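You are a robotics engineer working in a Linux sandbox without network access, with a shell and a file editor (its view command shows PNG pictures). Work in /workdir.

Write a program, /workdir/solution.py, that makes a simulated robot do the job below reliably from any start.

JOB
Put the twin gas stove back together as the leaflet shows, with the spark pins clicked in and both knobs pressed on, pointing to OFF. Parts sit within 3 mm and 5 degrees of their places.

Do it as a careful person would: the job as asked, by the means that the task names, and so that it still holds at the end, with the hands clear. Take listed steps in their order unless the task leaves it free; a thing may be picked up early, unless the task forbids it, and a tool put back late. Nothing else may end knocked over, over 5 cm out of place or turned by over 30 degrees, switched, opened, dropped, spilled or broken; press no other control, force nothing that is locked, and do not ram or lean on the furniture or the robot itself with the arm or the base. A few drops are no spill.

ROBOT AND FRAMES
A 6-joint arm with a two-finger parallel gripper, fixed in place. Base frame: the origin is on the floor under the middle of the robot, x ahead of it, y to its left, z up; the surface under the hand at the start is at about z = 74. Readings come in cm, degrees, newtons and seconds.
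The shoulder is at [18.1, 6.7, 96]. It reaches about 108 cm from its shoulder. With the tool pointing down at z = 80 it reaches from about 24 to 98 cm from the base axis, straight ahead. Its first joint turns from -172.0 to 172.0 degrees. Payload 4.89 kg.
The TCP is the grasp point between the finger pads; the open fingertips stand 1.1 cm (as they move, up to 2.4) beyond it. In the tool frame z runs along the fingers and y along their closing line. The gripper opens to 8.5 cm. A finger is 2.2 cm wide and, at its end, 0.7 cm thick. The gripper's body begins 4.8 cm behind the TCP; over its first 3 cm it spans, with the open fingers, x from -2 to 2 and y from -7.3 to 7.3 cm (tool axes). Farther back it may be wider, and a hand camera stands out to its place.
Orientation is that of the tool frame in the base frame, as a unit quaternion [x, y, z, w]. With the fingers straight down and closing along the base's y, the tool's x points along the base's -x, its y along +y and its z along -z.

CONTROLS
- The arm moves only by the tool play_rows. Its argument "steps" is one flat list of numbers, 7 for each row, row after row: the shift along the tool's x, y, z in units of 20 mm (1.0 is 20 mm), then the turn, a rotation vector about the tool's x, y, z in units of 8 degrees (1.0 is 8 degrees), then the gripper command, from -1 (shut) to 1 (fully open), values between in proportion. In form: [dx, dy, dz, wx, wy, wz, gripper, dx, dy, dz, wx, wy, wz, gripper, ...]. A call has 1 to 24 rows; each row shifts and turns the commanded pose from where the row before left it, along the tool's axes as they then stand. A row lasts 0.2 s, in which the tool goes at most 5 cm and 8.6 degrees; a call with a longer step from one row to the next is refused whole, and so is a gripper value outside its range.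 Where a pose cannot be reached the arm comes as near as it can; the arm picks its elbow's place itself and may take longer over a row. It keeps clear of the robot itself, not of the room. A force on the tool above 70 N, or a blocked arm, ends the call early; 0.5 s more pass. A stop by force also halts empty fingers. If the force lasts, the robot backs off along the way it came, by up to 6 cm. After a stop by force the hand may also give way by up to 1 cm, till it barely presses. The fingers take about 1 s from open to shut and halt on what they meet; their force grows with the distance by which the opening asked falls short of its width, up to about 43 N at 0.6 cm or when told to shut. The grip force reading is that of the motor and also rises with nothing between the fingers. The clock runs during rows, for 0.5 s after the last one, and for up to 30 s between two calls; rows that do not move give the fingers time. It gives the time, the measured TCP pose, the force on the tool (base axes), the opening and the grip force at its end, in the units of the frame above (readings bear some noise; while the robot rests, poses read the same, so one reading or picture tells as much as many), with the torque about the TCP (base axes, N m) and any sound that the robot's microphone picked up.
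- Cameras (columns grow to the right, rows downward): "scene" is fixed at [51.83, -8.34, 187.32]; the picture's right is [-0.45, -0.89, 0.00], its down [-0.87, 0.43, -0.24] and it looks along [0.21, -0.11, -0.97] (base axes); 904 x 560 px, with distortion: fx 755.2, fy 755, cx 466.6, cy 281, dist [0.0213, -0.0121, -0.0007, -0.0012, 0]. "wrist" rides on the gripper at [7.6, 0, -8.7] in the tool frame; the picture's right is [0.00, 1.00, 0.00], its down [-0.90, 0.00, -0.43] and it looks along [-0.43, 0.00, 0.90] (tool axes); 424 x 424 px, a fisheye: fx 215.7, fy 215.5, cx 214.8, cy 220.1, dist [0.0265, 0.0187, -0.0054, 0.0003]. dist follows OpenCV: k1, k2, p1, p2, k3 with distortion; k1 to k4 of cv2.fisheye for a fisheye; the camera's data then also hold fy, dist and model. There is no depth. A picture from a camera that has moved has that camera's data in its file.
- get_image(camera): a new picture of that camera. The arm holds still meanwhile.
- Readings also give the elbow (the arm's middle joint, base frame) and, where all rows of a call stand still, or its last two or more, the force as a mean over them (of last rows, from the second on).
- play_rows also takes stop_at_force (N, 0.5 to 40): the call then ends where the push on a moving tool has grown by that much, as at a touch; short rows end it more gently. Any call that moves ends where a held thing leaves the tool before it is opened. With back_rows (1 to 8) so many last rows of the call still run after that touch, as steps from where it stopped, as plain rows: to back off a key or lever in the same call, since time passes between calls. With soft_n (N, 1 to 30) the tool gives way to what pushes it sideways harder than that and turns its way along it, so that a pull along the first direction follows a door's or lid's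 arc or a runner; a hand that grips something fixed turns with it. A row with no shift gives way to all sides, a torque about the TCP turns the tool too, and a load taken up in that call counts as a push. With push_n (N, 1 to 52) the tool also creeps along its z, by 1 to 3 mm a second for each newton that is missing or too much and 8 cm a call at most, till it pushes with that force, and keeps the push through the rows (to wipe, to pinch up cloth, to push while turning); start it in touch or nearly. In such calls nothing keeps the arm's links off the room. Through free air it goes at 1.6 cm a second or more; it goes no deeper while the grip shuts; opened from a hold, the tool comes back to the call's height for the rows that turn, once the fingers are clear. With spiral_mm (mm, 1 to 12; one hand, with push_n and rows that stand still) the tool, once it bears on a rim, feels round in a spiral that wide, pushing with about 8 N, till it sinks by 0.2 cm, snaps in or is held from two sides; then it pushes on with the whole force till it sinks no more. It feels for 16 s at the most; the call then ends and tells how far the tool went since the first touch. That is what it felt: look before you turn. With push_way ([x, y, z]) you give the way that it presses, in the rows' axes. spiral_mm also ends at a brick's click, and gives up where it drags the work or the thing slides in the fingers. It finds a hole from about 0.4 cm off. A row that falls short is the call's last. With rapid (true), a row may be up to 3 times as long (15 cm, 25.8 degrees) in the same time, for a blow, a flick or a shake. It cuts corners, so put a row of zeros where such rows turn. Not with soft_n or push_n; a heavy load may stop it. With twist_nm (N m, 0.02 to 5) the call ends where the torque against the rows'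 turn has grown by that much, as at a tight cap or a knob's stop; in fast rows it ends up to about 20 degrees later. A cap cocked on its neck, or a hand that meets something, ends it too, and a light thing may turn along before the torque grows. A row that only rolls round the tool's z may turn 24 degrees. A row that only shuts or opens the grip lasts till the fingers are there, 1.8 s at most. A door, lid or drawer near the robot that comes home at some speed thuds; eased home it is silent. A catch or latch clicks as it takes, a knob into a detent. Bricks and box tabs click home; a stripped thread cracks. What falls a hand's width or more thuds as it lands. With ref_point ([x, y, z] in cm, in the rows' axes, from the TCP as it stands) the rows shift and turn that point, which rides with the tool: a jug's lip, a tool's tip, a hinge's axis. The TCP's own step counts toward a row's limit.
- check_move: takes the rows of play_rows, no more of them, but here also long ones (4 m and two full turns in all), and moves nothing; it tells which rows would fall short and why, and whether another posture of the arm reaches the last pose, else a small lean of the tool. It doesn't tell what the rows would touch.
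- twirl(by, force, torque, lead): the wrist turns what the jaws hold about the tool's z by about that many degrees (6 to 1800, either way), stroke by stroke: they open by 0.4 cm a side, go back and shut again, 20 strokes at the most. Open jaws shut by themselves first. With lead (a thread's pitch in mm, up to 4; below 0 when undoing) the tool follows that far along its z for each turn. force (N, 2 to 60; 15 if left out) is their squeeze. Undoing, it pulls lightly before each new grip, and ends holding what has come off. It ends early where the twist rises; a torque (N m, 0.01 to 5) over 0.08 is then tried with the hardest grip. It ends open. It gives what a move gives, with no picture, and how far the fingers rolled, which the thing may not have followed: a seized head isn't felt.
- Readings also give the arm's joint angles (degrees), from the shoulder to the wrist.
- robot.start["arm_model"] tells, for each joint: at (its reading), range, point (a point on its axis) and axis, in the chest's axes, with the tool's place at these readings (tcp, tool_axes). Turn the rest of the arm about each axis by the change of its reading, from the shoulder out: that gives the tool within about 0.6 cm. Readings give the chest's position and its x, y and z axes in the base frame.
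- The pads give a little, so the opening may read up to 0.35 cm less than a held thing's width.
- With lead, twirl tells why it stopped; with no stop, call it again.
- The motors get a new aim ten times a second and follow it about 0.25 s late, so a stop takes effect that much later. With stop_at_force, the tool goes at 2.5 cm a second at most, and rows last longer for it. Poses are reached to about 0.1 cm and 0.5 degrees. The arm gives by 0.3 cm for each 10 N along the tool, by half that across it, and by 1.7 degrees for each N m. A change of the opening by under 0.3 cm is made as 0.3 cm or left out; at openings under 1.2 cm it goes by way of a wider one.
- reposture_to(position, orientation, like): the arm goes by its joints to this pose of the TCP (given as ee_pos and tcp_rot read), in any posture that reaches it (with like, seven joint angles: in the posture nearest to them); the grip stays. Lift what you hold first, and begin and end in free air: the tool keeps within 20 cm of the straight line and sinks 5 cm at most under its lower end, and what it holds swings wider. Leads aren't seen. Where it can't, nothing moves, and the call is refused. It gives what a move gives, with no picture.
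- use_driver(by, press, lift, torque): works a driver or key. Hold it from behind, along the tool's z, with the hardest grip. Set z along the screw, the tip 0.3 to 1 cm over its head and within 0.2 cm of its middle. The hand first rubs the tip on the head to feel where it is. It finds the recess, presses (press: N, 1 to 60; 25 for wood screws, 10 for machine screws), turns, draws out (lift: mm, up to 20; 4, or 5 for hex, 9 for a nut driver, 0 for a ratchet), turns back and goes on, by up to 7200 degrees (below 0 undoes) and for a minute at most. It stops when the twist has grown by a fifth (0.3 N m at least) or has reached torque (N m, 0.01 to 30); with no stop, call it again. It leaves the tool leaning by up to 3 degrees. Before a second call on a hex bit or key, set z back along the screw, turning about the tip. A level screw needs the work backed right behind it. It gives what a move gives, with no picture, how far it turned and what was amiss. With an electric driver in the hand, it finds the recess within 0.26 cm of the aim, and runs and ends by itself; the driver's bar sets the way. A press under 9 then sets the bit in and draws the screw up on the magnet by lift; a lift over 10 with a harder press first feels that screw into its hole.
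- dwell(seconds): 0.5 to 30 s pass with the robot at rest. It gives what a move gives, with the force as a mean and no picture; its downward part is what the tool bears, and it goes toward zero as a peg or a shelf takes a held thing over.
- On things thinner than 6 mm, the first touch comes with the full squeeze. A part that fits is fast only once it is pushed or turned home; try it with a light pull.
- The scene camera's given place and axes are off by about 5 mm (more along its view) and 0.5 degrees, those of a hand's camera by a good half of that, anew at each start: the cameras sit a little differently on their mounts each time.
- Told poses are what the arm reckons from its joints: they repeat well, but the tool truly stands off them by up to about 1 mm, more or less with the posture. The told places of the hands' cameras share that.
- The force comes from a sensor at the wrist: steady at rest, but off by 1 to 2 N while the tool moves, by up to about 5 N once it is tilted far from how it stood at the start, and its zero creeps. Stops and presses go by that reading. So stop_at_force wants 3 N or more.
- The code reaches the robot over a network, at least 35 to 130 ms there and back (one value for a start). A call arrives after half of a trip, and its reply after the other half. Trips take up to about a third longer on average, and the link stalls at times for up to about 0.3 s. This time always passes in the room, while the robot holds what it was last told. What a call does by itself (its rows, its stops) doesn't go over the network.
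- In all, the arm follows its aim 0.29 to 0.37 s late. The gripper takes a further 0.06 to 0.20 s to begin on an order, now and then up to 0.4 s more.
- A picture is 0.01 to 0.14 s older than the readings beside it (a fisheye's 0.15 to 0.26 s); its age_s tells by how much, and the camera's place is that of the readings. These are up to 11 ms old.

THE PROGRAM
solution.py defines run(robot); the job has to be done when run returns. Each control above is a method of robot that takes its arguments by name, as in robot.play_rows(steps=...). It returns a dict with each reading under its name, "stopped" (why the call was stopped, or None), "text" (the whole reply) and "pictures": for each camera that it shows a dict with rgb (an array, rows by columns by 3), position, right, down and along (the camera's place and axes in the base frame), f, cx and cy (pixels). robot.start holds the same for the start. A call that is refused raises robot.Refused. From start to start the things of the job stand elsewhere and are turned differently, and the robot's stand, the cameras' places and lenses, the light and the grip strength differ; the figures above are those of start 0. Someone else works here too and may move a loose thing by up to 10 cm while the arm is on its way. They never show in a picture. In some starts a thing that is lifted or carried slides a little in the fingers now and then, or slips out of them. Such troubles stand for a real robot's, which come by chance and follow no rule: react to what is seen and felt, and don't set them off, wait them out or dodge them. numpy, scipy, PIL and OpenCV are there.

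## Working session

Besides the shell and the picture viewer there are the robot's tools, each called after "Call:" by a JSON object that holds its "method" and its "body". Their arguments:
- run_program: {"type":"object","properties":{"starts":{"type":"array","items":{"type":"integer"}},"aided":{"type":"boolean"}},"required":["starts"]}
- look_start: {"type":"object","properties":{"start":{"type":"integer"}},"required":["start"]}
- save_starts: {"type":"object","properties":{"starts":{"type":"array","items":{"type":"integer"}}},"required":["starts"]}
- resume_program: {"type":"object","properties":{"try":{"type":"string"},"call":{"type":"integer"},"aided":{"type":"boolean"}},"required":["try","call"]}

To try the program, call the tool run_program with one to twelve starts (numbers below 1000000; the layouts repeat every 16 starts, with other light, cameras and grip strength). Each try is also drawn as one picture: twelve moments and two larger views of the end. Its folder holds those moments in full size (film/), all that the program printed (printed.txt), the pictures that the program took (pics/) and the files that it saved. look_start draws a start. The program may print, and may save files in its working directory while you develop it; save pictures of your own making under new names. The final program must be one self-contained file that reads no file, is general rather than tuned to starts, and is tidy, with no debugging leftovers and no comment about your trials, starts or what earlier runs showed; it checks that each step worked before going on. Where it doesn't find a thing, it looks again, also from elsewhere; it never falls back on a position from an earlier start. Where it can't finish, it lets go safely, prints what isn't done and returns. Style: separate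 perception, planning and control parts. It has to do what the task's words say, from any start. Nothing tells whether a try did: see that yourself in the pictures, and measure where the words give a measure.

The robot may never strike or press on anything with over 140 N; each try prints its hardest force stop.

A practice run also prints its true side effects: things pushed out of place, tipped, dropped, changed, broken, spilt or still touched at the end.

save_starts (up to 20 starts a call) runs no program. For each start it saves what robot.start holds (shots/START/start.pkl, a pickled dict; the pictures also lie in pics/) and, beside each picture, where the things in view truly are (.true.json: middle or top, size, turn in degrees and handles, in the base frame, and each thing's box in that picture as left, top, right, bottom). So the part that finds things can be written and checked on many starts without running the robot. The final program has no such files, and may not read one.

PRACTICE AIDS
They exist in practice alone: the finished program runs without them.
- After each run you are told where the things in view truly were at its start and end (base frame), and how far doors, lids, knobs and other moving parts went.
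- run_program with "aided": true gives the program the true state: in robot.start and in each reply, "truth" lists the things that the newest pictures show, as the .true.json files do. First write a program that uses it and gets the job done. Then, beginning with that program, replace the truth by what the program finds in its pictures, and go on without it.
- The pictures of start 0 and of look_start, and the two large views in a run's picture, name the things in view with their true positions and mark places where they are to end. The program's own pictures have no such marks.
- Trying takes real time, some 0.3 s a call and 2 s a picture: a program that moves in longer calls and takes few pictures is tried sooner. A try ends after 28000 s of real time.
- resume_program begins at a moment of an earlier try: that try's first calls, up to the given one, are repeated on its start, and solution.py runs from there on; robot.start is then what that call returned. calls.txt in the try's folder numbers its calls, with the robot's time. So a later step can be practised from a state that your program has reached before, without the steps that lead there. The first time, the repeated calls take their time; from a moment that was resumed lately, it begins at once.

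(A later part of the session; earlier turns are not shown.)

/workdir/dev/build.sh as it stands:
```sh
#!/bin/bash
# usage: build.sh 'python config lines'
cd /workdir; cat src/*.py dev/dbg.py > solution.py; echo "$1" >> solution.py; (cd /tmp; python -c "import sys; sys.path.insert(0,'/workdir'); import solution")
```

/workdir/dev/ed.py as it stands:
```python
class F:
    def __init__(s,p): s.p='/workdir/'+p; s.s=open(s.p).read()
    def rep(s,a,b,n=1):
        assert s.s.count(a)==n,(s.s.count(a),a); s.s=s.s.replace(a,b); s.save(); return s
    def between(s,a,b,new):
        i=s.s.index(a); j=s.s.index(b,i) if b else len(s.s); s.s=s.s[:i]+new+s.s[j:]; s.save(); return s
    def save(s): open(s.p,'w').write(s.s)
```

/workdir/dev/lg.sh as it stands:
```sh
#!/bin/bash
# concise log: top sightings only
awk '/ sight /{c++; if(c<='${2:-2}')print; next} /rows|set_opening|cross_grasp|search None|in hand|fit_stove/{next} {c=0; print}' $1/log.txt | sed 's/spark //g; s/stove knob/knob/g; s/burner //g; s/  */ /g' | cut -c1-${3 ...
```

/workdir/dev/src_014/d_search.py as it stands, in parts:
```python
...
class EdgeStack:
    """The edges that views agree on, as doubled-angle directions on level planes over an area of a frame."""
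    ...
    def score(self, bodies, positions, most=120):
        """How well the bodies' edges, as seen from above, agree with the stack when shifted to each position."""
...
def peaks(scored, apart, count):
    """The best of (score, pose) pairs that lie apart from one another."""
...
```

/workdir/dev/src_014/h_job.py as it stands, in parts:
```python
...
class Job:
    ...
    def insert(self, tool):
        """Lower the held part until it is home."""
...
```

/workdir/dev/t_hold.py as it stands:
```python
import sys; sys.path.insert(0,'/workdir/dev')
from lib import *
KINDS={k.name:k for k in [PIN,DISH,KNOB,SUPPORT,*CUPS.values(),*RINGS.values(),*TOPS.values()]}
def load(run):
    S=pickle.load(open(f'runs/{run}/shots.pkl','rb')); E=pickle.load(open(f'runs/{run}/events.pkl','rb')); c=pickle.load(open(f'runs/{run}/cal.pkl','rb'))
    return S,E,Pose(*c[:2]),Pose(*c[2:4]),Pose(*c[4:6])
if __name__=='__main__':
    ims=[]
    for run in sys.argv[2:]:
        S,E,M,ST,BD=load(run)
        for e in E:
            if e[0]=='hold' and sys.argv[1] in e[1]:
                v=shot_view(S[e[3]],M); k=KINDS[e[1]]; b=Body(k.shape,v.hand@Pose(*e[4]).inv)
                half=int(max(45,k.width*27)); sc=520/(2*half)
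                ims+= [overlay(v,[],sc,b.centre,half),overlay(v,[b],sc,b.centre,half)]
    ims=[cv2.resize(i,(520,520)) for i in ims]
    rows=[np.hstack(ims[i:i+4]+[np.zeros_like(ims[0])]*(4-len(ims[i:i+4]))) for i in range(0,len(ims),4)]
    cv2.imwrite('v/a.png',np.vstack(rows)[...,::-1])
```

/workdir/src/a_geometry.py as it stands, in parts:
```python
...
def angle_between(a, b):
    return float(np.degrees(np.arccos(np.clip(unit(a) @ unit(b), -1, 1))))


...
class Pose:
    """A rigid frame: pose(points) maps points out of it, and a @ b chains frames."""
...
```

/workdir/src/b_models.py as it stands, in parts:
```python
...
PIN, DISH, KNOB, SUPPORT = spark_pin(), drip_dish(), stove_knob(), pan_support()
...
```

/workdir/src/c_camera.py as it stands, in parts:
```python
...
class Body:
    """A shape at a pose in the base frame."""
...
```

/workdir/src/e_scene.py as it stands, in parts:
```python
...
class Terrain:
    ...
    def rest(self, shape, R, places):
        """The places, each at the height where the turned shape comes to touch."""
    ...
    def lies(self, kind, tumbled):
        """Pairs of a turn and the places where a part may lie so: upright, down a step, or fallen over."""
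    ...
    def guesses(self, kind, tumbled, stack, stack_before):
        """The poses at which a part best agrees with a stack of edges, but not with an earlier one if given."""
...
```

```bash
cd /workdir; python - <<'E'
import sys; sys.path.insert(0,'dev')
from ed import F
f=F('src/e_scene.py')
f.between('    def guesses(self, kind, tumbled, stack, stack_before):','class Scene:','''    def guesses(self, kind, tumbled, stack, earlier=None):
        """The poses at which a part best agrees with a stack of edges, and better than with an `earlier` one if given."""
        scored = []
        for R, places in self.lies(kind, tumbled):
            places, bodies = self.rest(kind.shape, R, places), [Body(kind.shape, Pose(R=R))]
            scores = stack.score(bodies, places, 60) - (earlier.score(bodies, places, 60).clip(0) if earlier else 0)
            scored += [(scores[i], Pose(places[i], R)) for i in np.argsort(scores)[-100:]]
        return [pose for _, pose in peaks(scored, lambda a, b: np.linalg.norm(a.p - b.p) > 1.2
                                          or angle_between(a.axis, b.axis) > 20, 12)]


''')
f.between('            easily_mistaken = kind is PIN','            guesses += [Pose(hole)','''            guesses = terrain.guesses(kind, tumbled, stack)
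            if kind in self.accounted_for and kind.width < 2.5:
                guesses += terrain.guesses(kind, tumbled, stack, EdgeStack(self.first_views, *extent))
''')
E
cat dev/lib.py | head -30; (python dev/t_re.py runs/018_start45,runs/018_start48 3 > /tmp/a.txt 2>&1 & python dev/t_re.py runs/018_start49,runs/018_start50 3 > /tmp/b.txt 2>&1; wait; cat /tmp/a.txt /tmp/b.txt)
```

```text
import sys,os,pickle,glob,time,json
sys.path.insert(0,'/workdir/dev')
from mont import mont
for _n in sorted(glob.glob('/workdir/src/*.py')): exec(compile(open(_n).read(),_n,'exec'),globals())
np.set_printoptions(precision=2, suppress=True, linewidth=170)
MOUNT0=Pose([7.62,0,-8.63],Rotation.from_matrix(np.array([[0,-0.9028,-0.4301],[1,0,0],[0,-0.4301,0.9028]])).as_matrix())
def shot_view(s,mount=MOUNT0):
    p=s['pic']
    v=View(p,Pose(s['p'],camera_pose(p).R@MOUNT0.R.T),mount,s['opening']) if p['model']=='fisheye' else View(p,Pose(),camera_pose(p))
    v.rgb=p['rgb']; return v
def overlay(view,bodies,scale=3,centre=None,half=80,gamma=0.7,blockers=()):
    im=(255*(view.rgb/255.)**gamma).astype(np.uint8); x0=y0=0
    if centre is not None:
        c=view.pixels(np.array(centre,float)); x0=int(np.clip(c[0]-half,0,im.shape[1]-2*half)); y0=int(np.clip(c[1]-half,0,im.shape[0]-2*half)); im=im[y0:y0+2*half,x0:x0+2*half]
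    im=cv2.resize(im,None,fx=scale,fy=scale,interpolation=cv2.INTER_CUBIC)
    for b in bodies:
        t=Trace(b,view,blockers)
        if not len(t.pixel): continue
        for p,k in zip(t.pixel,t.support()):
            cv2.circle(im,tuple(int(v) for v in np.round(((p-[x0,y0]+.5)*scale-.5)*16)),14,(int(255*(1-k)),int(255*k),0),-1,cv2.LINE_AA,4)
    return im
def rect(view,o,ex,ey,w,px=480,gamma=0.8,step=0.5,norm=True):
    u=(np.arange(px)+.5)/px*w-w/2
    P=np.asarray(o,float)+u[None,:,None]*np.asarray(ex,float)-u[:,None,None]*np.asarray(ey,float)
    im=cv2.remap(view.rgb,view.pixels(P).astype(np.float32),None,cv2.INTER_CUBIC).astype(float)
    if norm: lo,hi=np.percentile(im,[0.5,99.5]); im=np.clip((im-lo)/(hi-lo),0,1)*255
    return (255*(im/255.)**gamma).astype(np.uint8)
RS=turn(Z,-135)
PINS={0:(70.35,-18.05),2:(66.8,-14.5),3:(59.75,-7.45),4:(56.2,-18.05),5:(66.8,-7.45),6:(63.25,-3.85),8:(59.75,-7.45),9:(63.25,-18.05),10:(49.15,-11),11:(56.2,-25.1),12:(56.2,-11)}
Traceback (most recent call last):
  File "/workdir/dev/t_re.py", line 25, in <module>
    for e,sc,V,T in cases(run):
                    ~~~~~^^^^^
  File "/workdir/dev/t_re.py", line 10, in cases
    S,E,M,ST,BD=load(run); ev=[e for e in E if e[0]=='search']; V0=[shot_view(s,M) for s in S[ev[0][2]-ev[0][3]:ev[0][2]]]
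                ~~~~^^^^^
  File "/workdir/dev/t_hold.py", line 5, in load
    S=pickle.load(open(f'runs/{run}/shots.pkl','rb')); E=pickle.load(open(f'runs/{run}/events.pkl','rb')); c=pickle.load(open(f'runs/{run}/cal.pkl','rb'))
                  ~~~~^^^^^^^^^^^^^^^^^^^^^^^^^^^^^^
FileNotFoundError: [Errno 2] No such file or directory: 'runs/runs/018_start45/shots.pkl'
Traceback (most recent call last):
  File "/workdir/dev/t_re.py", line 25, in <module>
    for e,sc,V,T in cases(run):
                    ~~~~~^^^^^
  File "/workdir/dev/t_re.py", line 10, in cases
    S,E,M,ST,BD=load(run); ev=[e for e in E if e[0]=='search']; V0=[shot_view(s,M) for s in S[ev[0][2]-ev[0][3]:ev[0][2]]]
                ~~~~^^^^^
  File "/workdir/dev/t_hold.py", line 5, in load
    S=pickle.load(open(f'runs/{run}/shots.pkl','rb')); E=pickle.load(open(f'runs/{run}/events.pkl','rb')); c=pickle.load(open(f'runs/{run}/cal.pkl','rb'))
                  ~~~~^^^^^^^^^^^^^^^^^^^^^^^^^^^^^^
FileNotFoundError: [Errno 2] No such file or directory: 'runs/runs/018_start49/shots.pkl'
```

```bash
cd /workdir; (python dev/t_re.py 018_start45,018_start48 3 > /tmp/a.txt 2>&1 & python dev/t_re.py 018_start49,018_start50 3 > /tmp/b.txt 2>&1; wait; cat /tmp/a.txt /tmp/b.txt)
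```

```text
45 22 4 [-8.  5.] 10s   pin [-3. -9.  2.] t0: 0.64 e0.17 t13 | false 0.40  pin [-22.  -3.   5.] t9
45 36 12 all 34s   pin [-3. -9.  2.] t0: MISSED | false 0.41  pin [-29.  11.   6.] t90
45 40 4 [  3. -10.] 8s   pin [-3. -9.  2.] t0: 0.60 e0.16 t0 | false 0.41  pin [10. -5.  6.] t97
45 44 4 [ -0. -10.] 11s   pin [-3. -9.  2.] t0: 0.58 e0.15 t0 | false 0.41  pin [ 4. -5.  6.] t93
45 69 12 all 32s   pin [-3. -9.  2.] t0: MISSED | false 0.41  pin [29. 28. -0.] t102
45 86 12 all 32s   pin [-3. -9.  2.] t0: 0.62 e0.14 t0 | false 0.44  pin [-10.  11.   9.] t40
45 114 4 [ -4. -21.] 14s  knob [ -4. -19.  -0.] t0: 0.54 e0.11 t3 y-0 | false 0.25 knob [  5. -19.   0.] t96
45 130 12 all 58s  knob [ -4. -19.  -0.] t0: 0.60 e0.10 t0 y-1 | false 0.23 knob [32. 13.  7.] t131
45 136 4 [ -4. -19.] 14s  knob [ -3. -19.  -0.] t0: 0.46 e0.04 t0 y0 | false 0.32 knob [-22. -15.   2.] t172
45 148 12 all 68s  knob [ -3. -19.  -0.] t0: 0.69 e0.06 t0 y-0 | false 0.22 knob [-4. -1.  9.] t120
48 22 4 [ -2. -11.] 9s   pin [ -2. -11.   2.] t0: 0.67 e0.13 t0 |  pin [  2. -11.   2.] t0: 0.64 e0.09 t0 | false 0.40  pin [ 4. -5.  6.] t94
48 30 4 [8. 5.] 14s   pin [ 7. -7.  0.] t90: 0.77 e0.11 t90 | false 0.49  pin [ 5. -9.  0.] t90
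48 34 4 [ 7. -7.] 11s   pin [ 7. -7.  0.] t90: 0.80 e0.09 t90 | false 0.41  pin [15. -5.  6.] t96
48 38 4 [ 6. -8.] 10s   pin [ 7. -7.  0.] t90: 0.82 e0.09 t90 | false 0.33  pin [-1. -9.  1.] t90
48 52 4 [  6. -11.] 16s  knob [  7. -11.   1.] t0: 0.72 e0.08 t0 y1 | false 0.33 knob [22. -4.  4.] t168
48 62 4 [ -8. -16.] 16s  knob [ -8. -16.   1.] t0: 0.71 e0.09 t0 y-1 | false 0.35 knob [-26. -15.   2.] t167
48 68 4 [ -8. -16.] 18s  knob [-15.  -8.   1.] t0: 0.76 e0.11 t0 y1 | false 0.35 knob [-26. -15.   2.] t169
49 22 4 [ -2. -11.] 8s   pin [ -2. -11.   2.] t0: 0.69 e0.08 t0 |  pin [  2. -11.   2.] t0: 0.69 e0.09 t0 | false 0.36  pin [-7. -5.  6.] t94
49 30 4 [10. 12.] 14s   pin [8. 3. 6.] t88: 0.64 e0.11 t90 | false 0.51  pin [20. 28.  1.] t84
49 42 12 all 34s   pin [8. 3. 6.] t88: 0.65 e0.07 t90 | false 0.47  pin [-32.  12.   2.] t90
49 46 4 [-32.  11.] 7s   pin [8. 3. 6.] t88: MISSED | false 0.34  pin [-21.  13.   6.] t102
49 50 4 [28. 12.] 11s   pin [8. 3. 6.] t88: MISSED | false 0.49  pin [ -2. -11.   2.] t0
49 66 12 all 34s   pin [8. 3. 6.] t88: 0.55 e0.14 t90 | false 0.54  pin [-35.  14.   0.] t90
49 87 12 all 33s   pin [8. 3. 6.] t88: 0.68 e0.09 t90 | false 0.36  pin [ 35. -29.   1.] t35
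49 105 4 [  0. -15.] 15s  knob [ -7. -15.   1.] t0: 0.68 e0.14 t0 y-0 | knob [  0. -15.   1.] t0: 0.62 e0.10 t0 y0 | false 0.32 knob [ 17. -12.   2.] t134
49 115 4 [ -4. -11.] 15s  knob [ -6. -14.   1.] t0: 0.73 e0.12 t0 y-1 | false 0.25 knob [  9. -15.   2.] t160
50 22 4 [-11.  12.] 8s   pin [-10.  11.   8.] t0: 0.72 e0.21 t0 | false 0.42  pin [-20.  -1.   8.] t0
50 30 4 [7. 2.] 10s   pin [ 3. -8.  2.] t0: MISSED | false 0.37  pin [-5. 11.  8.] t3
50 34 4 [14. -9.] 10s   pin [ 3. -8.  2.] t0: 0.76 e0.07 t0 | false 0.48  pin [14. -5.  6.] t108
50 42 4 [-4. -6.] 16s  knob [-6. -8.  2.] t93: 0.63 e0.20 t96 y-176 | false 0.27 knob [-20. -11.   3.] t170
50 58 12 all 69s  knob [-6. -8.  2.] t93: 0.72 e0.12 t96 y1 | false 0.27 knob [-3. -4.  9.] t105
50 62 4 [-7.  4.] 19s  knob [-6. -8.  2.] t93: 0.59 e0.14 t96 y-4 | false 0.39 knob [-23. -11.   3.] t138
50 74 12 all 69s  knob [-6. -8.  2.] t93: 0.82 e0.12 t96 y1 | false 0.25 knob [21.  4.  8.] t95
50 78 4 [5. 7.] 17s  knob [-6. -8.  2.] t93: 0.56 e0.15 t96 y-50 | false 0.29 knob [15. 17.  7.] t103
50 90 12 all 66s  knob [-6. -8.  2.] t93: 0.43 e0.94 t180 y106 | false 0.26 knob [34.  6.  8.] t93
```

```bash
cd /workdir; (python dev/t_scene.py 0 2 > /tmp/a.txt 2>&1 & python dev/t_scene.py 1 2 > /tmp/b.txt 2>&1; wait; cat /tmp/a.txt /tmp/b.txt | cut -c1-220)
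```

```text
16 17s 14  lc 0.61 e0.03 t0/0 y0 | false [(0.29, 'spark pin'), (0.36, 'small burner cup')]
19 18s 14  lc 0.62 e0.03 t1/0 y0 | false [(0.4, 'spark pin'), (0.5, 'spark pin')]
21 20s 14  sk 0.67 e0.22 t29/31 y3 | false [(0.52, 'small burner top'), (0.52, 'small burner top')]
23 17s 14  ps 0.86 e0.23 t0/0 y-0 | false [(0.47, 'spark pin'), (0.49, 'spark pin')]
26 18s 14  false [(0.32, 'spark pin'), (0.34, 'spark pin')]
28 18s 14  false [(0.46, 'spark pin'), (0.46, 'spark pin')]
30 18s 14  false [(0.36, 'small burner cup'), (0.45, 'spark pin')]
17 17s 14  false [(0.36, 'drip dish'), (0.46, 'spark pin')]
20 17s 14  false [(0.33, 'spark pin'), (0.43, 'spark pin')]
22 20s 14  false [(0.37, 'small burner top'), (0.41, 'spark pin')]
25 21s 14  lc 0.58 e0.04 t2/0 y0 | sk 0.60 e0.24 t32/33 y-2 | false [(0.39, 'small burner top'), (0.4, 'small burner top')]
27 17s 14  false [(0.43, 'small burner top'), (0.44, 'spark pin')]
29 19s 14  lc 0.65 e0.20 t1/0 y0 | false [(0.45, 'spark pin'), (0.46, 'spark pin')]
31 17s 14  false [(0.39, 'small burner cup'), (0.54, 'spark pin')]
```

```bash
cd /workdir; (python dev/t_plan.py 0 2 > /tmp/a.txt 2>&1 & python dev/t_plan.py 1 2 > /tmp/b.txt 2>&1; wait; cat /tmp/a.txt /tmp/b.txt | cut -c1-260); dev/build.sh 'DROPS=[("pin",2,16),("knob",2,16)]; ONLY=["pin","knob"]; ATTEMPTS=5; SEED=0'
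```

```text
16 11s  spark pin lean 7 tool 7/7 spare 2.9 pc 0.0 d 0.72| drip dish lean 6 tool 6/6 spare 2.9 pc 0.0 d 0.42| large flame ring lean 0 tool 0/0 spare 2.8 pc 0.0 d 0.42| large burner top lean 0 tool 0/0 spare 2.6 pc 0.0 d 0.34| pan support lean 45 tool 45/45 spa
19 10s  pan support lean 0 tool 0/0 spare 2.3 pc 0.35 d 1.30|
21 11s  pan support lean 55 tool 50/55 spare 1.3 pc 0.9 d 1.30|
23 11s  stove knob lean 7 tool 23/7 spare 0.7 pc 0.0 d 0.75| pan support lean 7 tool 7/7 spare 2.6 pc 0 d 1.30|
26 10s  small flame ring lean 7 tool 7/7 spare 2.2 pc 0.0 d 0.42|
28 10s  stove knob lean 15 tool 12/15 spare 1.5 pc 0.0 d 0.75| pan support lean 7 tool 2/7 spare 2.3 pc 0.35 d 1.30|
30 10s  small burner top lean 0 tool 0/0 spare 2.0 pc 0.0 d 0.34|
17 11s  pan support lean 25 tool 18/25 spare 3.8 pc 0 d 1.30|
20 10s  pan support lean 15 tool 12/15 spare 3.3 pc 0 d 1.30|
22 10s  pan support lean 35 tool 30/35 spare 1.8 pc 0.35 d 1.30|
25 11s  pan support lean 7 tool 7/7 spare 2.3 pc 0.35 d 1.30|
27 11s  small flame ring lean 7 tool 25/7 spare 1.9 pc 0.0 d 0.42| pan support lean 0 tool 0/0 spare 2.4 pc 0 d 1.30|
29 14s  small burner top lean 15 tool 33/15 spare 1.3 pc 0.0 d 0.15|
31 10s  pan support lean 7 tool 7/7 spare 2.8 pc 0.35 d 1.30|
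```

Call:
{"method": "run_program", "body": {"starts": [45,48,49,50], "aided": true}}

```text
start 45: the program ran to its end; ended at 1492 s after 500 calls; force stops 0; side effects: gs knob big on the floor; picture: runs/019_start45/film.png
truly, at the start (base frame, cm): drip dish middle [84.4, 18.7, 75.7], turned -57.0 degrees; large burner cup middle [78.1, 1.8, 76.5], turned -135.0 degrees; large flame ring middle [70.4, 8.1, 75.9], turned -59.0 degrees; large burner top middle [67.5, -0.4, 75.9], turned -135.0 degrees; pan support middle [98.1, -1.2, 78.2], turned 11.0 degrees; drip dish middle [29.8, -39.7, 75.7], turned 30.0 degrees; small burner cup middle [44.5, -34.0, 76.5], turned -135.0 degrees; small flame ring middle [42.4, -25.2, 75.9], turned 54.0 degrees; small burner top middle [50.5, -7.4, 75.6], turned 148.0 degrees; pan support middle [45.4, -48.9, 78.2], turned -135.0 degrees; spark pin middle [57.8, -9.4, 77.0], turned -135.0 degrees; stove knob middle [54.1, -3.1, 75.8], turned -54.0 degrees; spark pin middle [54.7, -12.5, 77.0], turned -135.0 degrees; stove knob middle [45.8, -13.2, 76.2], turned 163.0 degrees
truly, at the end (base frame, cm): drip dish middle [84.4, 18.7, 75.7], turned -57.0 degrees; large burner cup middle [78.1, 1.7, 76.5], turned -135.0 degrees; large flame ring middle [70.4, 8.1, 75.9], turned -59.0 degrees; large burner top middle [67.5, -0.4, 75.9], turned -135.0 degrees; pan support middle [98.1, -1.2, 78.2], turned 11.0 degrees; drip dish middle [29.8, -39.7, 75.7], turned 30.0 degrees; small burner cup middle [44.5, -34.0, 76.5], turned -135.0 degrees; small flame ring middle [42.4, -25.2, 75.9], turned 54.0 degrees; small burner top middle [50.5, -7.3, 75.6], turned 148.0 degrees; pan support middle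 [45.4, -48.9, 78.2], turned -135.0 degrees; spark pin middle [79.7, -19.6, 83.3], turned -32.0 degrees; stove knob middle [51.0, 27.3, 1.1], turned -76.0 degrees; spark pin middle [64.9, -34.5, 83.3], turned -108.0 degrees; stove knob middle [65.2, -14.6, 82.3], turned -135.0 degrees; twin stove middle [67.9, -23.4, 78.7], turned -135.0 degrees; gas stove board middle [64.0, -18.8, 75.2], turned -135.0 degrees
spark pin on the left: the arm was stopped on its way (dev drop)
spark pin on the right: the arm was stopped on its way (dev drop)
spark pin on the right: no loose spark pin was found
spark pin on the right: no loose spark pin was found
spark pin on the right: the spark pin is not between the fingers
stove knob on the left: the arm was stopped on its way (dev drop)
stove knob on the right: no loose stove knob was found
stove knob on the right: no loose stove knob was found
stove knob on the right: no loose stove knob was found
stove knob on the right: no loose stove knob was found
stove knob on the right: no loose stove knob was found
SKIP gave up on the stove knob on the right
The stove is back together.
calls 500 pics 197 cpu 628

start 48: the program ran to its end; ended at 1147 s after 401 calls; force stops 0; side effects: none; picture: runs/019_start48/film.png
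truly, at the start (base frame, cm): drip dish middle [101.5, 9.9, 75.7], turned -141.0 degrees; large burner cup middle [92.3, -5.3, 76.5], turned -135.0 degrees; large flame ring middle [87.2, 4.0, 75.9], turned 149.0 degrees; large burner top middle [80.4, -2.9, 75.9], turned -54.0 degrees; pan support middle [113.2, -9.0, 78.2], turned 97.0 degrees; drip dish middle [44.5, -46.9, 75.7], turned -37.0 degrees; small burner cup middle [58.7, -41.0, 76.5], turned -135.0 degrees; small flame ring middle [51.0, -30.2, 75.9], turned 71.0 degrees; small burner top middle [66.3, -13.9, 75.9], turned 46.0 degrees; pan support middle [59.5, -56.0, 78.2], turned -135.0 degrees; spark pin middle [71.9, -16.5, 77.0], turned -135.0 degrees; stove knob middle [72.6, -9.0, 76.2], turned 100.0 degrees; spark pin middle [68.8, -19.6, 77.0], turned -135.0 degrees; stove knob middle [65.2, -22.5, 76.2], turned 42.0 degrees
truly, at the end (base frame, cm): drip dish middle [101.5, 9.9, 75.7], turned -141.0 degrees; large burner cup middle [92.3, -5.3, 76.5], turned -135.0 degrees; large flame ring middle [87.2, 4.0, 75.9], turned 149.0 degrees; large burner top middle [80.4, -2.9, 75.9], turned -54.0 degrees; pan support middle [113.2, -9.0, 78.2], turned 97.0 degrees; drip dish middle [44.5, -46.9, 75.7], turned -37.0 degrees; small burner cup middle [58.7, -41.0, 76.5], turned -135.0 degrees; small flame ring middle [51.0, -30.2, 75.9], turned 71.0 degrees; small burner top middle [66.3, -13.9, 75.9], turned 46.0 degrees; pan support middle [59.5, -56.0, 78.2], turned -135.0 degrees; spark pin middle [85.7, -22.8, 82.8], turned -154.0 degrees; stove knob middle [74.0, -27.0, 82.3], turned -135.0 degrees; spark pin middle [93.8, -26.7, 83.3], turned -166.0 degrees; stove knob middle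 [79.3, -21.7, 82.3], turned -135.0 degrees; twin stove middle [82.0, -30.4, 78.7], turned -135.0 degrees; gas stove board middle [78.1, -25.8, 75.2], turned -135.0 degrees
spark pin on the left: the arm was stopped on its way (dev drop)
spark pin on the right: no loose spark pin was found
spark pin on the right: no loose spark pin was found
spark pin on the right: no grasp was found for the spark pin
spark pin on the right: no loose spark pin was found
spark pin on the right: no loose spark pin was found
SKIP gave up on the spark pin on the right
stove knob on the left: the arm was stopped on its way (dev drop)
stove knob on the right: the arm was stopped on its way (dev drop)
The stove is back together.
calls 401 pics 159 cpu 357

start 49: the program ran to its end; ended at 1094 s after 390 calls; force stops 0; side effects: none; picture: runs/019_start49/film.png
truly, at the start (base frame, cm): drip dish middle [86.6, 3.2, 75.7], turned -135.0 degrees; large burner cup middle [81.7, -8.8, 76.5], turned -135.0 degrees; large flame ring middle [75.3, -3.9, 75.9], turned -135.0 degrees; large burner top middle [68.3, -8.9, 75.9], turned 78.0 degrees; pan support middle [105.7, -12.7, 78.0], turned -138.0 degrees; drip dish middle [35.0, -48.4, 75.7], turned -135.0 degrees; small burner cup middle [48.1, -44.5, 76.5], turned -135.0 degrees; small flame ring middle [50.7, -26.4, 75.9], turned -45.0 degrees; small burner top middle [46.1, -34.1, 75.9], turned -69.0 degrees; pan support middle [48.9, -59.5, 78.2], turned -135.0 degrees; spark pin middle [61.3, -20.0, 77.0], turned -135.0 degrees; stove knob middle [61.7, -13.9, 76.2], turned 117.0 degrees; spark pin middle [58.2, -23.1, 77.0], turned -135.0 degrees; stove knob middle [56.9, -19.2, 76.2], turned -49.0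 degrees; gas stove board middle [67.5, -29.3, 75.2], turned -135.0 degrees; twin stove middle [71.4, -33.9, 78.7], turned -135.0 degrees
truly, at the end (base frame, cm): drip dish middle [86.6, 3.2, 75.7], turned -135.0 degrees; large burner cup middle [81.7, -8.8, 76.5], turned -135.0 degrees; large flame ring middle [75.3, -3.9, 75.9], turned -135.0 degrees; large burner top middle [68.3, -8.9, 75.9], turned 78.0 degrees; pan support middle [105.7, -12.7, 78.0], turned -138.0 degrees; drip dish middle [35.0, -48.4, 75.7], turned -135.0 degrees; small burner cup middle [48.1, -44.5, 76.5], turned -135.0 degrees; small flame ring middle [50.7, -26.4, 75.9], turned -45.0 degrees; small burner top middle [46.1, -34.1, 75.9], turned -69.0 degrees; pan support middle [48.9, -59.5, 78.2], turned -135.0 degrees; spark pin middle [67.3, -22.6, 77.0], turned -139.0 degrees; stove knob middle [63.4, -30.5, 82.3], turned -135.0 degrees; spark pin middle [83.2, -30.2, 83.3], turned -119.0 degrees; stove knob middle [68.7, -25.2, 82.3], turned -135.0 degrees; twin stove middle [71.4, -33.9, 78.7], turned -135.0 degrees; gas stove board middle [67.5, -29.3, 75.2], turned -135.0 degrees
spark pin on the left: the arm was stopped on its way (dev drop)
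spark pin on the right: no loose spark pin was found
spark pin on the right: no loose spark pin was found
spark pin on the right: no loose spark pin was found
spark pin on the right: no loose spark pin was found
spark pin on the right: no loose spark pin was found
SKIP gave up on the spark pin on the right
stove knob on the left: the arm was stopped on its way (dev drop)
stove knob on the right: the arm was stopped on its way (dev drop)
The stove is back together.
calls 390 pics 155 cpu 340

start 50: the program ran to its end; ended at 593 s after 210 calls; force stops 0; side effects: none; picture: runs/019_start50/film.png
truly, at the start (base frame, cm): drip dish middle [94.6, 13.2, 75.7], turned 168.0 degrees; large burner cup middle [88.7, -1.8, 76.5], turned -135.0 degrees; large flame ring middle [82.4, 3.2, 75.9], turned -135.0 degrees; large burner top middle [73.9, -0.2, 75.9], turned 59.0 degrees; pan support middle [110.9, 0.9, 78.2], turned -45.0 degrees; drip dish middle [40.0, -39.2, 75.7], turned -158.0 degrees; small burner cup middle [55.2, -37.5, 76.5], turned -135.0 degrees; small flame ring middle [47.4, -26.0, 75.9], turned 26.0 degrees; small burner top middle [55.3, -18.1, 75.9], turned -12.0 degrees; pan support middle [52.2, -55.4, 78.2], turned 30.0 degrees; spark pin middle [68.4, -12.9, 77.0], turned -135.0 degrees; stove knob middle [58.3, -25.3, 76.2], turned 99.0 degrees; spark pin middle [65.3, -16.1, 77.0], turned -135.0 degrees; stove knob middle [66.3, -8.2, 76.2], turned -26.0 degrees
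truly, at the end (base frame, cm): drip dish middle [94.6, 13.2, 75.7], turned 168.0 degrees; large burner cup middle [88.7, -1.8, 76.5], turned -135.0 degrees; large flame ring middle [82.4, 3.2, 75.9], turned -135.0 degrees; large burner top middle [73.9, -0.2, 75.9], turned 59.0 degrees; pan support middle [110.9, 0.9, 78.2], turned -45.0 degrees; drip dish middle [40.0, -39.2, 75.7], turned -159.0 degrees; small burner cup middle [55.2, -37.5, 76.5], turned -135.0 degrees; small flame ring middle [47.4, -26.0, 75.9], turned 26.0 degrees; small burner top middle [55.3, -18.1, 75.9], turned -12.0 degrees; pan support middle [52.2, -55.4, 78.2], turned 30.0 degrees; spark pin middle [90.4, -21.9, 81.8], turned 98.0 degrees; stove knob middle [70.4, -23.5, 82.3], turned -135.0 degrees; spark pin middle [90.3, -23.1, 83.3], turned -135.0 degrees; stove knob middle [75.8, -18.1, 82.3], turned -136.0 degrees; twin stove middle [78.5, -26.9, 78.7], turned -135.0 degrees; gas stove board middle [74.6, -22.3, 75.2], turned -135.0 degrees
spark pin on the left: the arm was stopped on its way (dev drop)
spark pin on the right: no grasp was found for the spark pin
spark pin on the right: no grasp was found for the spark pin
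spark pin on the right: no grasp was found for the spark pin
spark pin on the right: no grasp was found for the spark pin
spark pin on the right: no grasp was found for the spark pin
SKIP gave up on the spark pin on the right
stove knob on the left: the arm was stopped on its way (dev drop)
stove knob on the right: the arm was stopped on its way (dev drop)
The stove is back together.
calls 210 pics 71 cpu 145
```

```bash
cd /workdir; dev/lg.sh runs/019_start45 2 150 | head -90
```

```text
[ 33 66s] sight large top 0.77 [-15.5 -10.51 0.68] tilt 0 truth-est [ 0.02 -0.07 -0.03] tilt 0 yaw -135.0
[ 33 66s] sight pan support 0.77 [-36.55 11.7 3.05] tilt 0 truth-est [-0.06 -0.13 -0.1 ] tilt 0 yaw 11.0
[ 33 66s] search 14 of 14 (20.9s)
[ 33 66s] plan ==== pin at [ -2.21 -11. 1.88] ptilt 0 lean 0 depth 0.72 open 3.0 tooltilt 0 roll -25 w 0.8 goal tilt 0 tool 0 (0.7s)
[ 39 101s] review pin 0.52 d 2 moved [-0. -0.03 0. ] truth-est [-0.11 0.01 -0.13] tilt 0 yaw -135.0
[ 43 110s] DEV DROP pin row 8 at [ 79.76 -19.75 90.3 ]
[ 43 110s] PRINT pin on the left: the arm was stopped on its way (dev drop)
[ 44 112s] IN HAND CHANGED [ 2.59 -2.46 13.18] tilt 90 exp 0 dyaw -162 w 0.0
[ 52 130s] sight pin 0.57 [-7.39 10. 6.46] tilt 90 truth-est [-0.09 -0.06 0.09] tilt 90 yaw 33.0
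[ 52 130s] sight pin 0.57 [-7.39 9.99 6.46] tilt 90 truth-est [-0.09 -0.05 0.09] tilt 90 yaw 33.0
[ 52 130s] search 1 of 1 (11.1s)
[ 52 130s] plan NONE (2.3s)
[ 52 130s] plan ==== pin at [-7.39 10. 6.46] ptilt 90 lean 75 depth 0.22 open 2.0 tooltilt 15 roll 28 w 0.8 goal tilt 90 tool 15 (1.4s)
[ 54 148s] review pin 0.48 d 9 moved [-0.01 -0.05 -0. ] truth-est [-0.13 -0.08 0.09] tilt 90 yaw 33.0
[ 58 156s] review pin 0.61 d 3 moved [0.03 0.01 0. ] truth-est [-0.1 -0.1 0.09] tilt 90 yaw 33.0
[ 62 170s] touch [ 0.02 0.03 -0.23] 
[ 72 191s] review pin 0.47 d 17 moved [ 0.11 0.04 -0. ] truth-est [ 0.01 0.04 -0.12] tilt 0 yaw -135.0
[ 72 191s] review pin 0.49 d 20 moved [ 0.18 0.02 -0. ] truth-est [ 0.05 -0.01 -0.12] tilt 0 yaw -135.0
[ 72 191s] sight pin 0.73 [-7.35 -9.97 0.35] tilt 90 truth-est [-0.07 -0.03 -0.1 ] tilt 90 yaw -90.0
[ 72 191s] search 1 of 1 (7.8s)
[ 72 191s] plan ==== pin at [-7.35 -9.97 0.35] ptilt 90 lean 35 depth 0.22 open 2.0 tooltilt 55 roll 160 w 0.8 goal tilt 0 tool 35 (0.5s)
[ 79 215s] review pin 0.63 d 3 moved [-0.01 0.02 -0. ] truth-est [-0.12 0.01 -0.1 ] tilt 90 yaw -90.0
[ 84 229s] touch [-0. 0.01 0.97] 
[ 95 255s] plan ==== pin at [ 2.22 -11.14 1.87] ptilt 0 lean 0 depth 0.72 open 3.0 tooltilt 0 roll 0 w 0.8 goal tilt 0 tool 0 (0.6s)
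[101 268s] review pin 0.53 d 2 moved [-0.01 0.02 0. ] truth-est [-0.09 0.09 -0.12] tilt 0 yaw -135.0
[105 276s] DEV DROP pin row 7 at [ 64.96 -34.58 90.29]
[105 276s] PRINT pin on the right: the arm was stopped on its way (dev drop)
[106 278s] IN HAND CHANGED [ 6.17 2.8 11.72] tilt 0 exp 0 dyaw 1 w 0.0
[114 296s] search 0 of 1 (11.7s)
[140 357s] search 0 of 1 (33.8s)
[140 357s] PRINT pin on the right: no loose pin was found
[149 408s] search 0 of 1 (13.1s)
[175 472s] search 0 of 1 (32.4s)
[183 519s] sight pin 0.47 [-40.48 -18.16 0.81] tilt 91 truth-est [29.93 29.75 7.24] tilt 1 yaw -32.0
[183 519s] search 0 of 1 (10.0s)
[191 547s] search 0 of 1 (6.8s)
[191 547s] PRINT pin on the right: no loose pin was found
[200 573s] search 0 of 1 (9.3s)
[227 635s] sight pin 0.56 [8.17 5.52 7.98] tilt 0 truth-est [-0.07 -0.07 0.07] tilt 0 yaw -144.0
[227 635s] search 1 of 1 (32.0s)
[227 635s] plan ==== pin at [8.17 5.52 7.98] ptilt 0 lean 0 depth 0.72 open 3.0 tooltilt 0 roll 40 w 0.8 goal tilt 0 tool 0 (0.7s)
[229 668s] review pin 0.45 d 9 moved [-0. -0.03 0. ] truth-est [-0.1 -0.09 0.07] tilt 0 yaw -144.0
[233 676s] review pin 0.34 d 2 moved [-0.02 -0.13 0. ] truth-est [-0.2 -0.17 0.07] tilt 0 yaw -144.0
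[233 676s] PRINT pin on the right: the pin is not between the fingers
[242 695s] sight pin 0.55 [-10.5 11.61 8.23] tilt 15 truth-est [-0.08 0.02 -0.18] tilt 1 yaw -32.0
[242 695s] sight pin 0.55 [8.18 5.51 7.96] tilt 0 truth-est [-0.09 -0.05 0.1 ] tilt 0 yaw -144.0
[242 695s] search 1 of 1 (12.2s)
[242 695s] plan ==== pin at [8.18 5.51 7.96] ptilt 0 lean 0 depth 0.72 open 3.0 tooltilt 0 roll 41 w 0.8 goal tilt 0 tool 0 (0.6s)
[244 711s] review pin 0.44 d 9 moved [-0.04 0.03 0. ] truth-est [-0.1 -0. 0.1] tilt 0 yaw -144.0
[248 718s] review pin 0.42 d 2 moved [ 0.1 -0.23 0. ] truth-est [-0.19 -0.23 0.1 ] tilt 0 yaw -144.0
[252 729s] touch [ 0.1 -0.07 0.69] 
[263 755s] plan ==== knob at [ -4.11 -18.12 0.49] ptilt 23 lean 0 depth 0.75 open 3.5 tooltilt 23 roll -53 w 1.25 goal tilt 0 tool 0 (0.2s)
[270 771s] review knob 0.51 d 2 moved [ 0.04 0.1 -0. ] truth-est [ 0.02 -0.12 0.06] tilt 26 yaw -54.0
[273 777s] DEV DROP knob row 5 at [51.95 -0.44 84.04]
[273 777s] PRINT knob on the left: the arm was stopped on its way (dev drop)
[282 798s] search 0 of 1 (15.1s)
[282 798s] plan ==== knob at [ 8.93 -16.76 0.99] ptilt 0 lean 0 depth 0.75 open 3.5 tooltilt 0 roll 71 w 1.25 goal tilt 0 tool 0 (0.2s)
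[288 826s] review knob 0.45 d 2 moved [-0. -0.04 -0. ] truth-est [ 0.02 -0.1 -0.04] tilt 0 yaw 163.0
[292 838s] touch [ 0. -0.01 0.17] 
[300 853s] seated knob 2 0.65 off [-0.01 -0. -0.01] tilt 0.1 yaw 0.2 | vs seat truth-est [-0.05 -0.07 -0.05] tilt 0 yaw -135.0
[326 902s] search 0 of 1 (62.4s)
[326 902s] PRINT knob on the right: no loose knob was found
[335 953s] sight knob 0.72 [-3.74 -2.11 7.07] tilt 1 truth-est [-0.1 -0.03 -0.02] tilt 0 yaw -135.0
[335 953s] search 0 of 1 (18.1s)
[361 1022s] sight knob 0.66 [-3.8 -2.06 7.17] tilt 4 truth-est [-0.04 -0.09 -0.12] tilt 0 yaw -135.0
[361 1022s] search 0 of 1 (57.3s)
[369 1069s] search 0 of 1 (11.5s)
[369 1069s] PRINT knob on the right: no loose knob was found
[378 1100s] review pan support 0.06 d 12 moved [ 0.21 -0.38 0. ] truth-est [-0.19 -0.5 0.46] tilt 0 yaw 11.0
[378 1100s] search 0 of 1 (10.1s)
[406 1164s] search 0 of 1 (57.0s)
[406 1164s] PRINT knob on the right: no loose knob was found
[415 1213s] search 0 of 1 (15.7s)
[441 1278s] search 0 of 1 (62.4s)
[441 1278s] PRINT knob on the right: no loose knob was found
[450 1329s] sight knob 0.70 [-3.74 -2.09 7.09] tilt 1 truth-est [-0.1 -0.05 -0.04] tilt 0 yaw -135.0
[450 1329s] search 0 of 1 (17.2s)
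[476 1396s] search 0 of 1 (57.6s)
[476 1396s] PRINT knob on the right: no loose knob was found
[485 1445s] search 0 of 1 (14.9s)
[485 1445s] PRINT SKIP gave up on the knob on the right
[500 1492s] PRINT The stove is back together.
[500 1492s] PRINT calls 500 pics 197 cpu 628
```

```bash
cd /workdir; for s in 48 49 50; do echo == $s; dev/lg.sh runs/019_start$s 1 150 | grep -v "search 0" | sed -n '3,/SKIP/p' | head -36; done
```

```text
== 48
[ 33 66s] plan ==== pin at [ -2.21 -10.99 1.88] ptilt 0 lean 7 depth 0.72 open 3.0 tooltilt 7 roll -26 w 0.8 goal tilt 0 tool 7 (1.2s)
[ 39 97s] review pin 0.65 d 2 moved [0. 0. 0.] truth-est [-0.04 0.12 -0.03] tilt 0 yaw -135.0
[ 43 105s] DEV DROP pin row 6 at [ 93.81 -26.49 90.18]
[ 43 105s] PRINT pin on the left: the arm was stopped on its way (dev drop)
[ 44 107s] IN HAND CHANGED [ 9.42 -0.74 10.94] tilt 0 exp 0 dyaw 11 w 0.0
[ 52 125s] sight pin 0.53 [-22.57 -1.53 3.16] tilt 90 truth-est [15.11 4.81 4.49] tilt 0 yaw -154.0
[ 52 125s] plan ==== pin at [ 2.25 -11. 1.88] ptilt 0 lean 7 depth 0.72 open 3.0 tooltilt 7 roll -30 w 0.8 goal tilt 0 tool 7 (1.1s)
[ 58 150s] review pin 0.66 d 2 moved [ 0.05 -0.03 0. ] truth-est [-0.04 0.1 -0.04] tilt 0 yaw -135.0
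[ 62 161s] touch [ 0. -0.02 0.79] 
[ 99 236s] sight pin 0.52 [ 31.64 -23.18 -0.74] tilt 90 truth-est [-39.09 26.49 8.39] tilt 0 yaw -154.0
[108 286s] PRINT pin on the right: no loose pin was found
[143 368s] sight pin 0.62 [-10.5 11.71 7.99] tilt 1 truth-est [0.07 0.07 0.16] tilt 1 yaw -166.0
[159 440s] sight pin 0.46 [-41.55 -14.78 1.67] tilt 90 truth-est [34.1 18.06 5.98] tilt 0 yaw -154.0
[159 440s] PRINT pin on the right: no loose pin was found
[168 469s] sight pin 0.46 [-45.42 -4.8 0.25] tilt 94 truth-est [37.96 8.07 7.4 ] tilt 0 yaw -154.0
[195 529s] sight pin 0.66 [-10.39 11.52 8.33] tilt 5 truth-est [-0.04 0.26 -0.18] tilt 1 yaw -166.0
[203 577s] sight pin 0.55 [15.29 28.74 0.82] tilt 73 truth-est [-25.74 -16.96 7.33] tilt 1 yaw -166.0
[203 577s] search 1 of 1 (12.3s)
[203 577s] plan NONE (0.3s)
[203 577s] plan NONE (0.0s)
[203 577s] PRINT pin on the right: no grasp was found for the pin
[238 664s] sight pin 0.54 [ 31.62 -23.2 -0.74] tilt 90 truth-est [-39.07 26.51 8.39] tilt 0 yaw -154.0
[247 714s] PRINT pin on the right: no loose pin was found
[282 798s] sight pin 0.61 [-10.51 11.7 7.87] tilt 2 truth-est [0.07 0.08 0.28] tilt 1 yaw -166.0
[300 876s] PRINT pin on the right: no loose pin was found
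[309 905s] sight pin 0.48 [22.28 33.43 1.51] tilt 74 truth-est [-32.73 -21.64 6.64] tilt 1 yaw -166.0
[309 905s] PRINT SKIP gave up on the pin on the right
== 49
[ 33 65s] plan ==== pin at [ -2.21 -10.99 1.88] ptilt 0 lean 0 depth 0.72 open 3.0 tooltilt 0 roll -18 w 0.8 goal tilt 0 tool 0 (0.8s)
[ 39 97s] review pin 0.64 d 2 moved [-0.01 -0.02 0. ] truth-est [-0.03 0.08 -0.01] tilt 0 yaw -135.0
[ 43 104s] DEV DROP pin row 3 at [ 76.96 -27.29 89.46]
[ 43 104s] PRINT pin on the left: the arm was stopped on its way (dev drop)
[ 44 106s] IN HAND CHANGED [10.76 0.08 17.02] tilt 0 exp 0 dyaw 7 w 0.0
[ 52 124s] sight pin 0.65 [ 2.19 -10.96 1.9 ] tilt 0 truth-est [-0.02 0.02 -0.03] tilt 0 yaw -135.0
[ 52 124s] plan ==== pin at [ 2.2 -11.01 1.89] ptilt 0 lean 0 depth 0.72 open 3.0 tooltilt 0 roll 8 w 0.8 goal tilt 0 tool 0 (0.7s)
[ 58 147s] review pin 0.52 d 2 moved [0.02 0.02 0. ] truth-est [-0.02 0.16 -0.02] tilt 0 yaw -135.0
[ 62 158s] touch [-0.04 0.04 0.68] 
[ 99 234s] sight pin 0.49 [-31.77 11.5 1.5 ] tilt 90 truth-est [21.27 0.24 6.67] tilt 0 yaw -119.0
[125 331s] PRINT pin on the right: no loose pin was found
[160 409s] sight pin 0.49 [28.76 11.55 6.7 ] tilt 52 truth-est [-33.39 -16.4 -4.83] tilt 0 yaw -139.0
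[168 456s] sight pin 0.47 [20.65 30.33 -0.72] tilt 90 truth-est [-31.16 -18.57 8.88] tilt 0 yaw -119.0
[168 456s] PRINT pin on the right: no loose pin was found
[177 485s] sight pin 0.49 [34.65 1.03 0.96] tilt 90 truth-est [-39.28 -5.88 0.91] tilt 0 yaw -139.0
[203 541s] sight pin 0.73 [-10.47 11.69 8.29] tilt 5 truth-est [-0.03 0.06 -0.13] tilt 0 yaw -119.0
[211 588s] sight pin 0.49 [20.02 28.61 0.91] tilt 96 truth-est [-30.53 -16.85 7.25] tilt 0 yaw -119.0
[211 588s] PRINT pin on the right: no loose pin was found
[220 619s] sight pin 0.49 [19.97 28.99 1.27] tilt 76 truth-est [-30.48 -17.22 6.89] tilt 0 yaw -119.0
[255 725s] PRINT pin on the right: no loose pin was found
[264 750s] sight pin 0.53 [39.73 -4.36 0.67] tilt 86 truth-est [-44.35 -0.48 1.19] tilt 0 yaw -139.0
[290 806s] PRINT pin on the right: no loose pin was found
[299 854s] PRINT SKIP gave up on the pin on the right
== 50
[ 33 66s] plan ==== pin at [ -2.19 -11. 1.88] ptilt 0 lean 0 depth 0.72 open 3.0 tooltilt 0 roll -9 w 0.8 goal tilt 0 tool 0 (0.7s)
[ 39 99s] review pin 0.67 d 2 moved [0.01 0. 0. ] truth-est [-0.07 0.04 0.03] tilt 0 yaw -135.0
[ 43 108s] DEV DROP pin row 8 at [ 90.3 -23.2 90.23]
[ 43 108s] PRINT pin on the left: the arm was stopped on its way (dev drop)
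[ 44 110s] IN HAND CHANGED [ 0.27 1.21 13.13] tilt 90 exp 0 dyaw -122 w 0.0
[ 52 128s] sight pin 0.75 [-11.43 10.96 6.52] tilt 90 truth-est [-0.03 -0.03 0.19] tilt 90 yaw 98.0
[ 52 128s] search 1 of 1 (8.2s)
[ 52 128s] plan NONE (1.8s)
[ 52 128s] plan NONE (1.5s)
[ 52 128s] plan NONE (1.4s)
[ 52 128s] plan ==== pin at [ 2.18 -11.03 1.88] ptilt 0 lean 0 depth 0.72 open 3.0 tooltilt 0 roll 2 w 0.8 goal tilt 0 tool 0 (0.7s)
[ 58 153s] review pin 0.65 d 2 moved [-0.02 0.01 0. ] truth-est [-0.02 0.16 0.02] tilt 0 yaw -135.0
[ 62 164s] touch [-0.06 0.03 0.83] 
[ 73 190s] plan NONE (1.5s)
[ 73 190s] PRINT pin on the right: no grasp was found for the pin
[ 83 218s] sight pin 0.80 [-11.41 10.92 6.69] tilt 91 truth-est [-0.06 0.02 0.02] tilt 90 yaw 98.0
[ 83 218s] search 1 of 1 (9.5s)
[ 83 218s] plan NONE (1.6s)
[ 83 218s] plan NONE (1.5s)
[ 83 218s] PRINT pin on the right: no grasp was found for the pin
[ 92 252s] sight pin 0.78 [-11.42 10.92 6.7 ] tilt 92 truth-est [-0.05 0.01 0.01] tilt 90 yaw 98.0
[ 92 252s] search 1 of 1 (9.1s)
[ 92 252s] plan NONE (1.4s)
[ 92 252s] PRINT pin on the right: no grasp was found for the pin
[101 284s] sight pin 0.77 [-11.42 10.94 6.65] tilt 91 truth-est [-0.05 0. 0.05] tilt 90 yaw 98.0
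[101 284s] search 1 of 1 (8.6s)
[101 284s] plan NONE (1.5s)
[101 284s] plan NONE (1.4s)
[101 284s] PRINT pin on the right: no grasp was found for the pin
[110 317s] sight pin 0.68 [-11.42 10.96 6.53] tilt 90 truth-est [-0.05 -0.02 0.18] tilt 90 yaw 98.0
[110 317s] search 1 of 1 (8.9s)
[110 317s] plan NONE (1.5s)
[110 317s] PRINT pin on the right: no grasp was found for the pin
[119 350s] sight pin 0.74 [-11.45 10.92 6.71] tilt 90 truth-est [-0.02 0.01 0. ] tilt 90 yaw 98.0
[119 350s] search 1 of 1 (10.0s)
[119 350s] PRINT SKIP gave up on the pin on the right
```

```bash
cd /workdir; grep -H -v "^calls\|back together\|dev drop" runs/01[2-7]*/printed.txt | cut -c6-150 | sed 's/printed.txt//' | grep -i "slip\|stopped on" | head -40; ls -d runs/01[1-7]* | wc -l; grep -h "IN HAND CHANGED" runs/01[4-7]*/log.txt | wc -l
```

```text
014_start32/:drip dish on the right: the arm was stopped on its way (stopped in row 6: the held thing left the tool; the commanded pos
014_start32/:pan support on the left: the arm was stopped on its way (stopped in row 4: the held thing left the tool; the commanded po
014_start32/:pan support on the left: the arm was stopped on its way (stopped in row 6: the held thing left the tool; the commanded po
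014_start33/:pan support on the right: the arm was stopped on its way (stopped in row 6: the held thing left the tool; the commanded p
017_start47/:small burner cup on the right: the arm was stopped on its way (stopped in row 5: the held thing left the tool; the comman
017_start53/:small burner top on the right: the arm was stopped on its way (stopped in row 5: the held thing left the tool; the comman
017_start55/:pan support on the left: the arm was stopped on its way (stopped in row 7: the held thing left the tool; the commanded po
35
40
```

```bash
cd /workdir; for r in runs/01[4-7]*; do awk -v r=${r#runs/} '/====/{k=$0; sub(/.*==== /,"",k); sub(/ at .*/,"",k)} /IN HAND CHANGED/{s=$0; sub(/.*CHANGED/,"",s); print r, k, s}' $r/log.txt; done | sed 's/  */ /g' | cut -c1-120 | head -70
```

```text
014_start32 drip dish [-0.01 -0.57 6.86] tilt 0 exp 1 dyaw 100 w 0.0
014_start32 drip dish [ 0.1 0.03 -0.21] tilt 2 exp 0 dyaw 101 w 0.43
014_start32 drip dish [-0.03 0.09 0.03] tilt 0 exp 0 dyaw 101 w 1.68
014_start32 large burner cup [ 0.06 0.17 -0.1 ] tilt 1 exp 0 dyaw 0 w 5.81
014_start32 small burner cup [ 0.1 0.11 -0.03] tilt 1 exp 0 dyaw 1 w 4.37
014_start32 stove knob [-0.18 -0.13 -0.02] tilt 0 exp 0 dyaw 0 w 1.29
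014_start32 stove knob [ 0.03 0.06 -0.13] tilt 0 exp 0 dyaw 0 w 1.29
014_start32 pan support [9.23 3.12 8.87] tilt 0 exp 1 dyaw 175 w 0.0
014_start32 pan support [5.46 0.24 4.38] tilt 0 exp 0 dyaw 177 w 0.0
014_start33 stove knob [-0.12 0. 0.28] tilt 0 exp 0 dyaw -0 w 1.29
014_start33 pan support [0.5 0. 6.79] tilt 0 exp 0 dyaw -0 w 0.0
014_start34 drip dish [-0.03 0.08 -0.06] tilt 2 exp 0 dyaw -57 w 0.43
014_start34 drip dish [-0.06 0.02 0.16] tilt 0 exp 0 dyaw -57 w 1.68
014_start34 drip dish [ 0.11 -0.07 0.17] tilt 0 exp 0 dyaw -22 w 0.56
014_start36 spark pin [-0.08 0.04 -0.04] tilt 5 exp 0 dyaw -1 w 0.76
014_start36 spark pin [-0.02 -0.02 -0.02] tilt 5 exp 0 dyaw 0 w 0.76
014_start36 drip dish [-0.08 -0.05 0.33] tilt 1 exp 0 dyaw 78 w 0.64
014_start36 drip dish [-0.06 -0.08 0.17] tilt 0 exp 0 dyaw 78 w 0.64
014_start36 drip dish [-0.09 -0.1 0.11] tilt 1 exp 0 dyaw 64 w 0.64
014_start36 drip dish [-0.04 -0.03 -0.09] tilt 2 exp 0 dyaw 64 w 0.64
014_start36 drip dish [-0.03 0.06 0.09] tilt 0 exp 0 dyaw 64 w 1.68
014_start38 spark pin [-0.03 0.05 -0.04] tilt 4 exp 0 dyaw 2 w 0.81
014_start38 drip dish [ 0.13 -0.09 0.33] tilt 1 exp 0 dyaw -100 w 0.59
014_start38 drip dish [ 0.11 -0.03 0.13] tilt 0 exp 0 dyaw -100 w 0.59
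014_start38 stove knob [0.07 0.01 0.5 ] tilt 0 exp 0 dyaw 0 w 1.29
014_start38 stove knob [ 0.08 -0.02 0.43] tilt 0 exp 0 dyaw 0 w 1.29
016_start37 large burner cup [0.06 0.08 0.21] tilt 0 exp 0 dyaw -14 w 6.96
016_start37 large flame ring [-0.06 0.05 0.29] tilt 0 exp 0 dyaw -134 w 6.92
016_start41 drip dish [ 0.06 -0.01 0.05] tilt 1 exp 0 dyaw 7 w 0.56
016_start41 drip dish [ 0.08 -0.06 -0.23] tilt 2 exp 0 dyaw -23 w 0.56
016_start41 drip dish [ 0.15 -0.02 0.06] tilt 0 exp 0 dyaw -23 w 1.68
016_start41 small flame ring [-0.22 -0.02 0.23] tilt 1 exp 0 dyaw -23 w 4.36
016_start42 stove knob [-0.1 -0.01 0.4 ] tilt 0 exp 0 dyaw -0 w 1.27
016_start43 drip dish [ 0.02 0.03 -0.08] tilt 0 exp 0 dyaw 109 w 0.44
016_start44 drip dish [ 0.07 0.03 -0.18] tilt 0 exp 0 dyaw 169 w 0.44
017_start40 large flame ring [-0.13 -0.07 0.14] tilt 0 exp 0 dyaw 120 w 5.59
017_start40 stove knob [-0.06 -0.04 0.23] tilt 0 exp 0 dyaw -0 w 1.27
017_start47 small burner cup [ 0.09 -0.07 12.76] tilt 0 exp 0 dyaw -105 w 0.0
017_start53 small burner top [9.21 0.19 9.94] tilt 15 exp 41 dyaw 148 w 0.0
017_start55 pan support [ 2.27 0.21 13.8 ] tilt 0 exp 0 dyaw 90 w 0.0awk: fatal: cannot open file `runs/015_start36/log.txt' for reading: No such file or directory
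```

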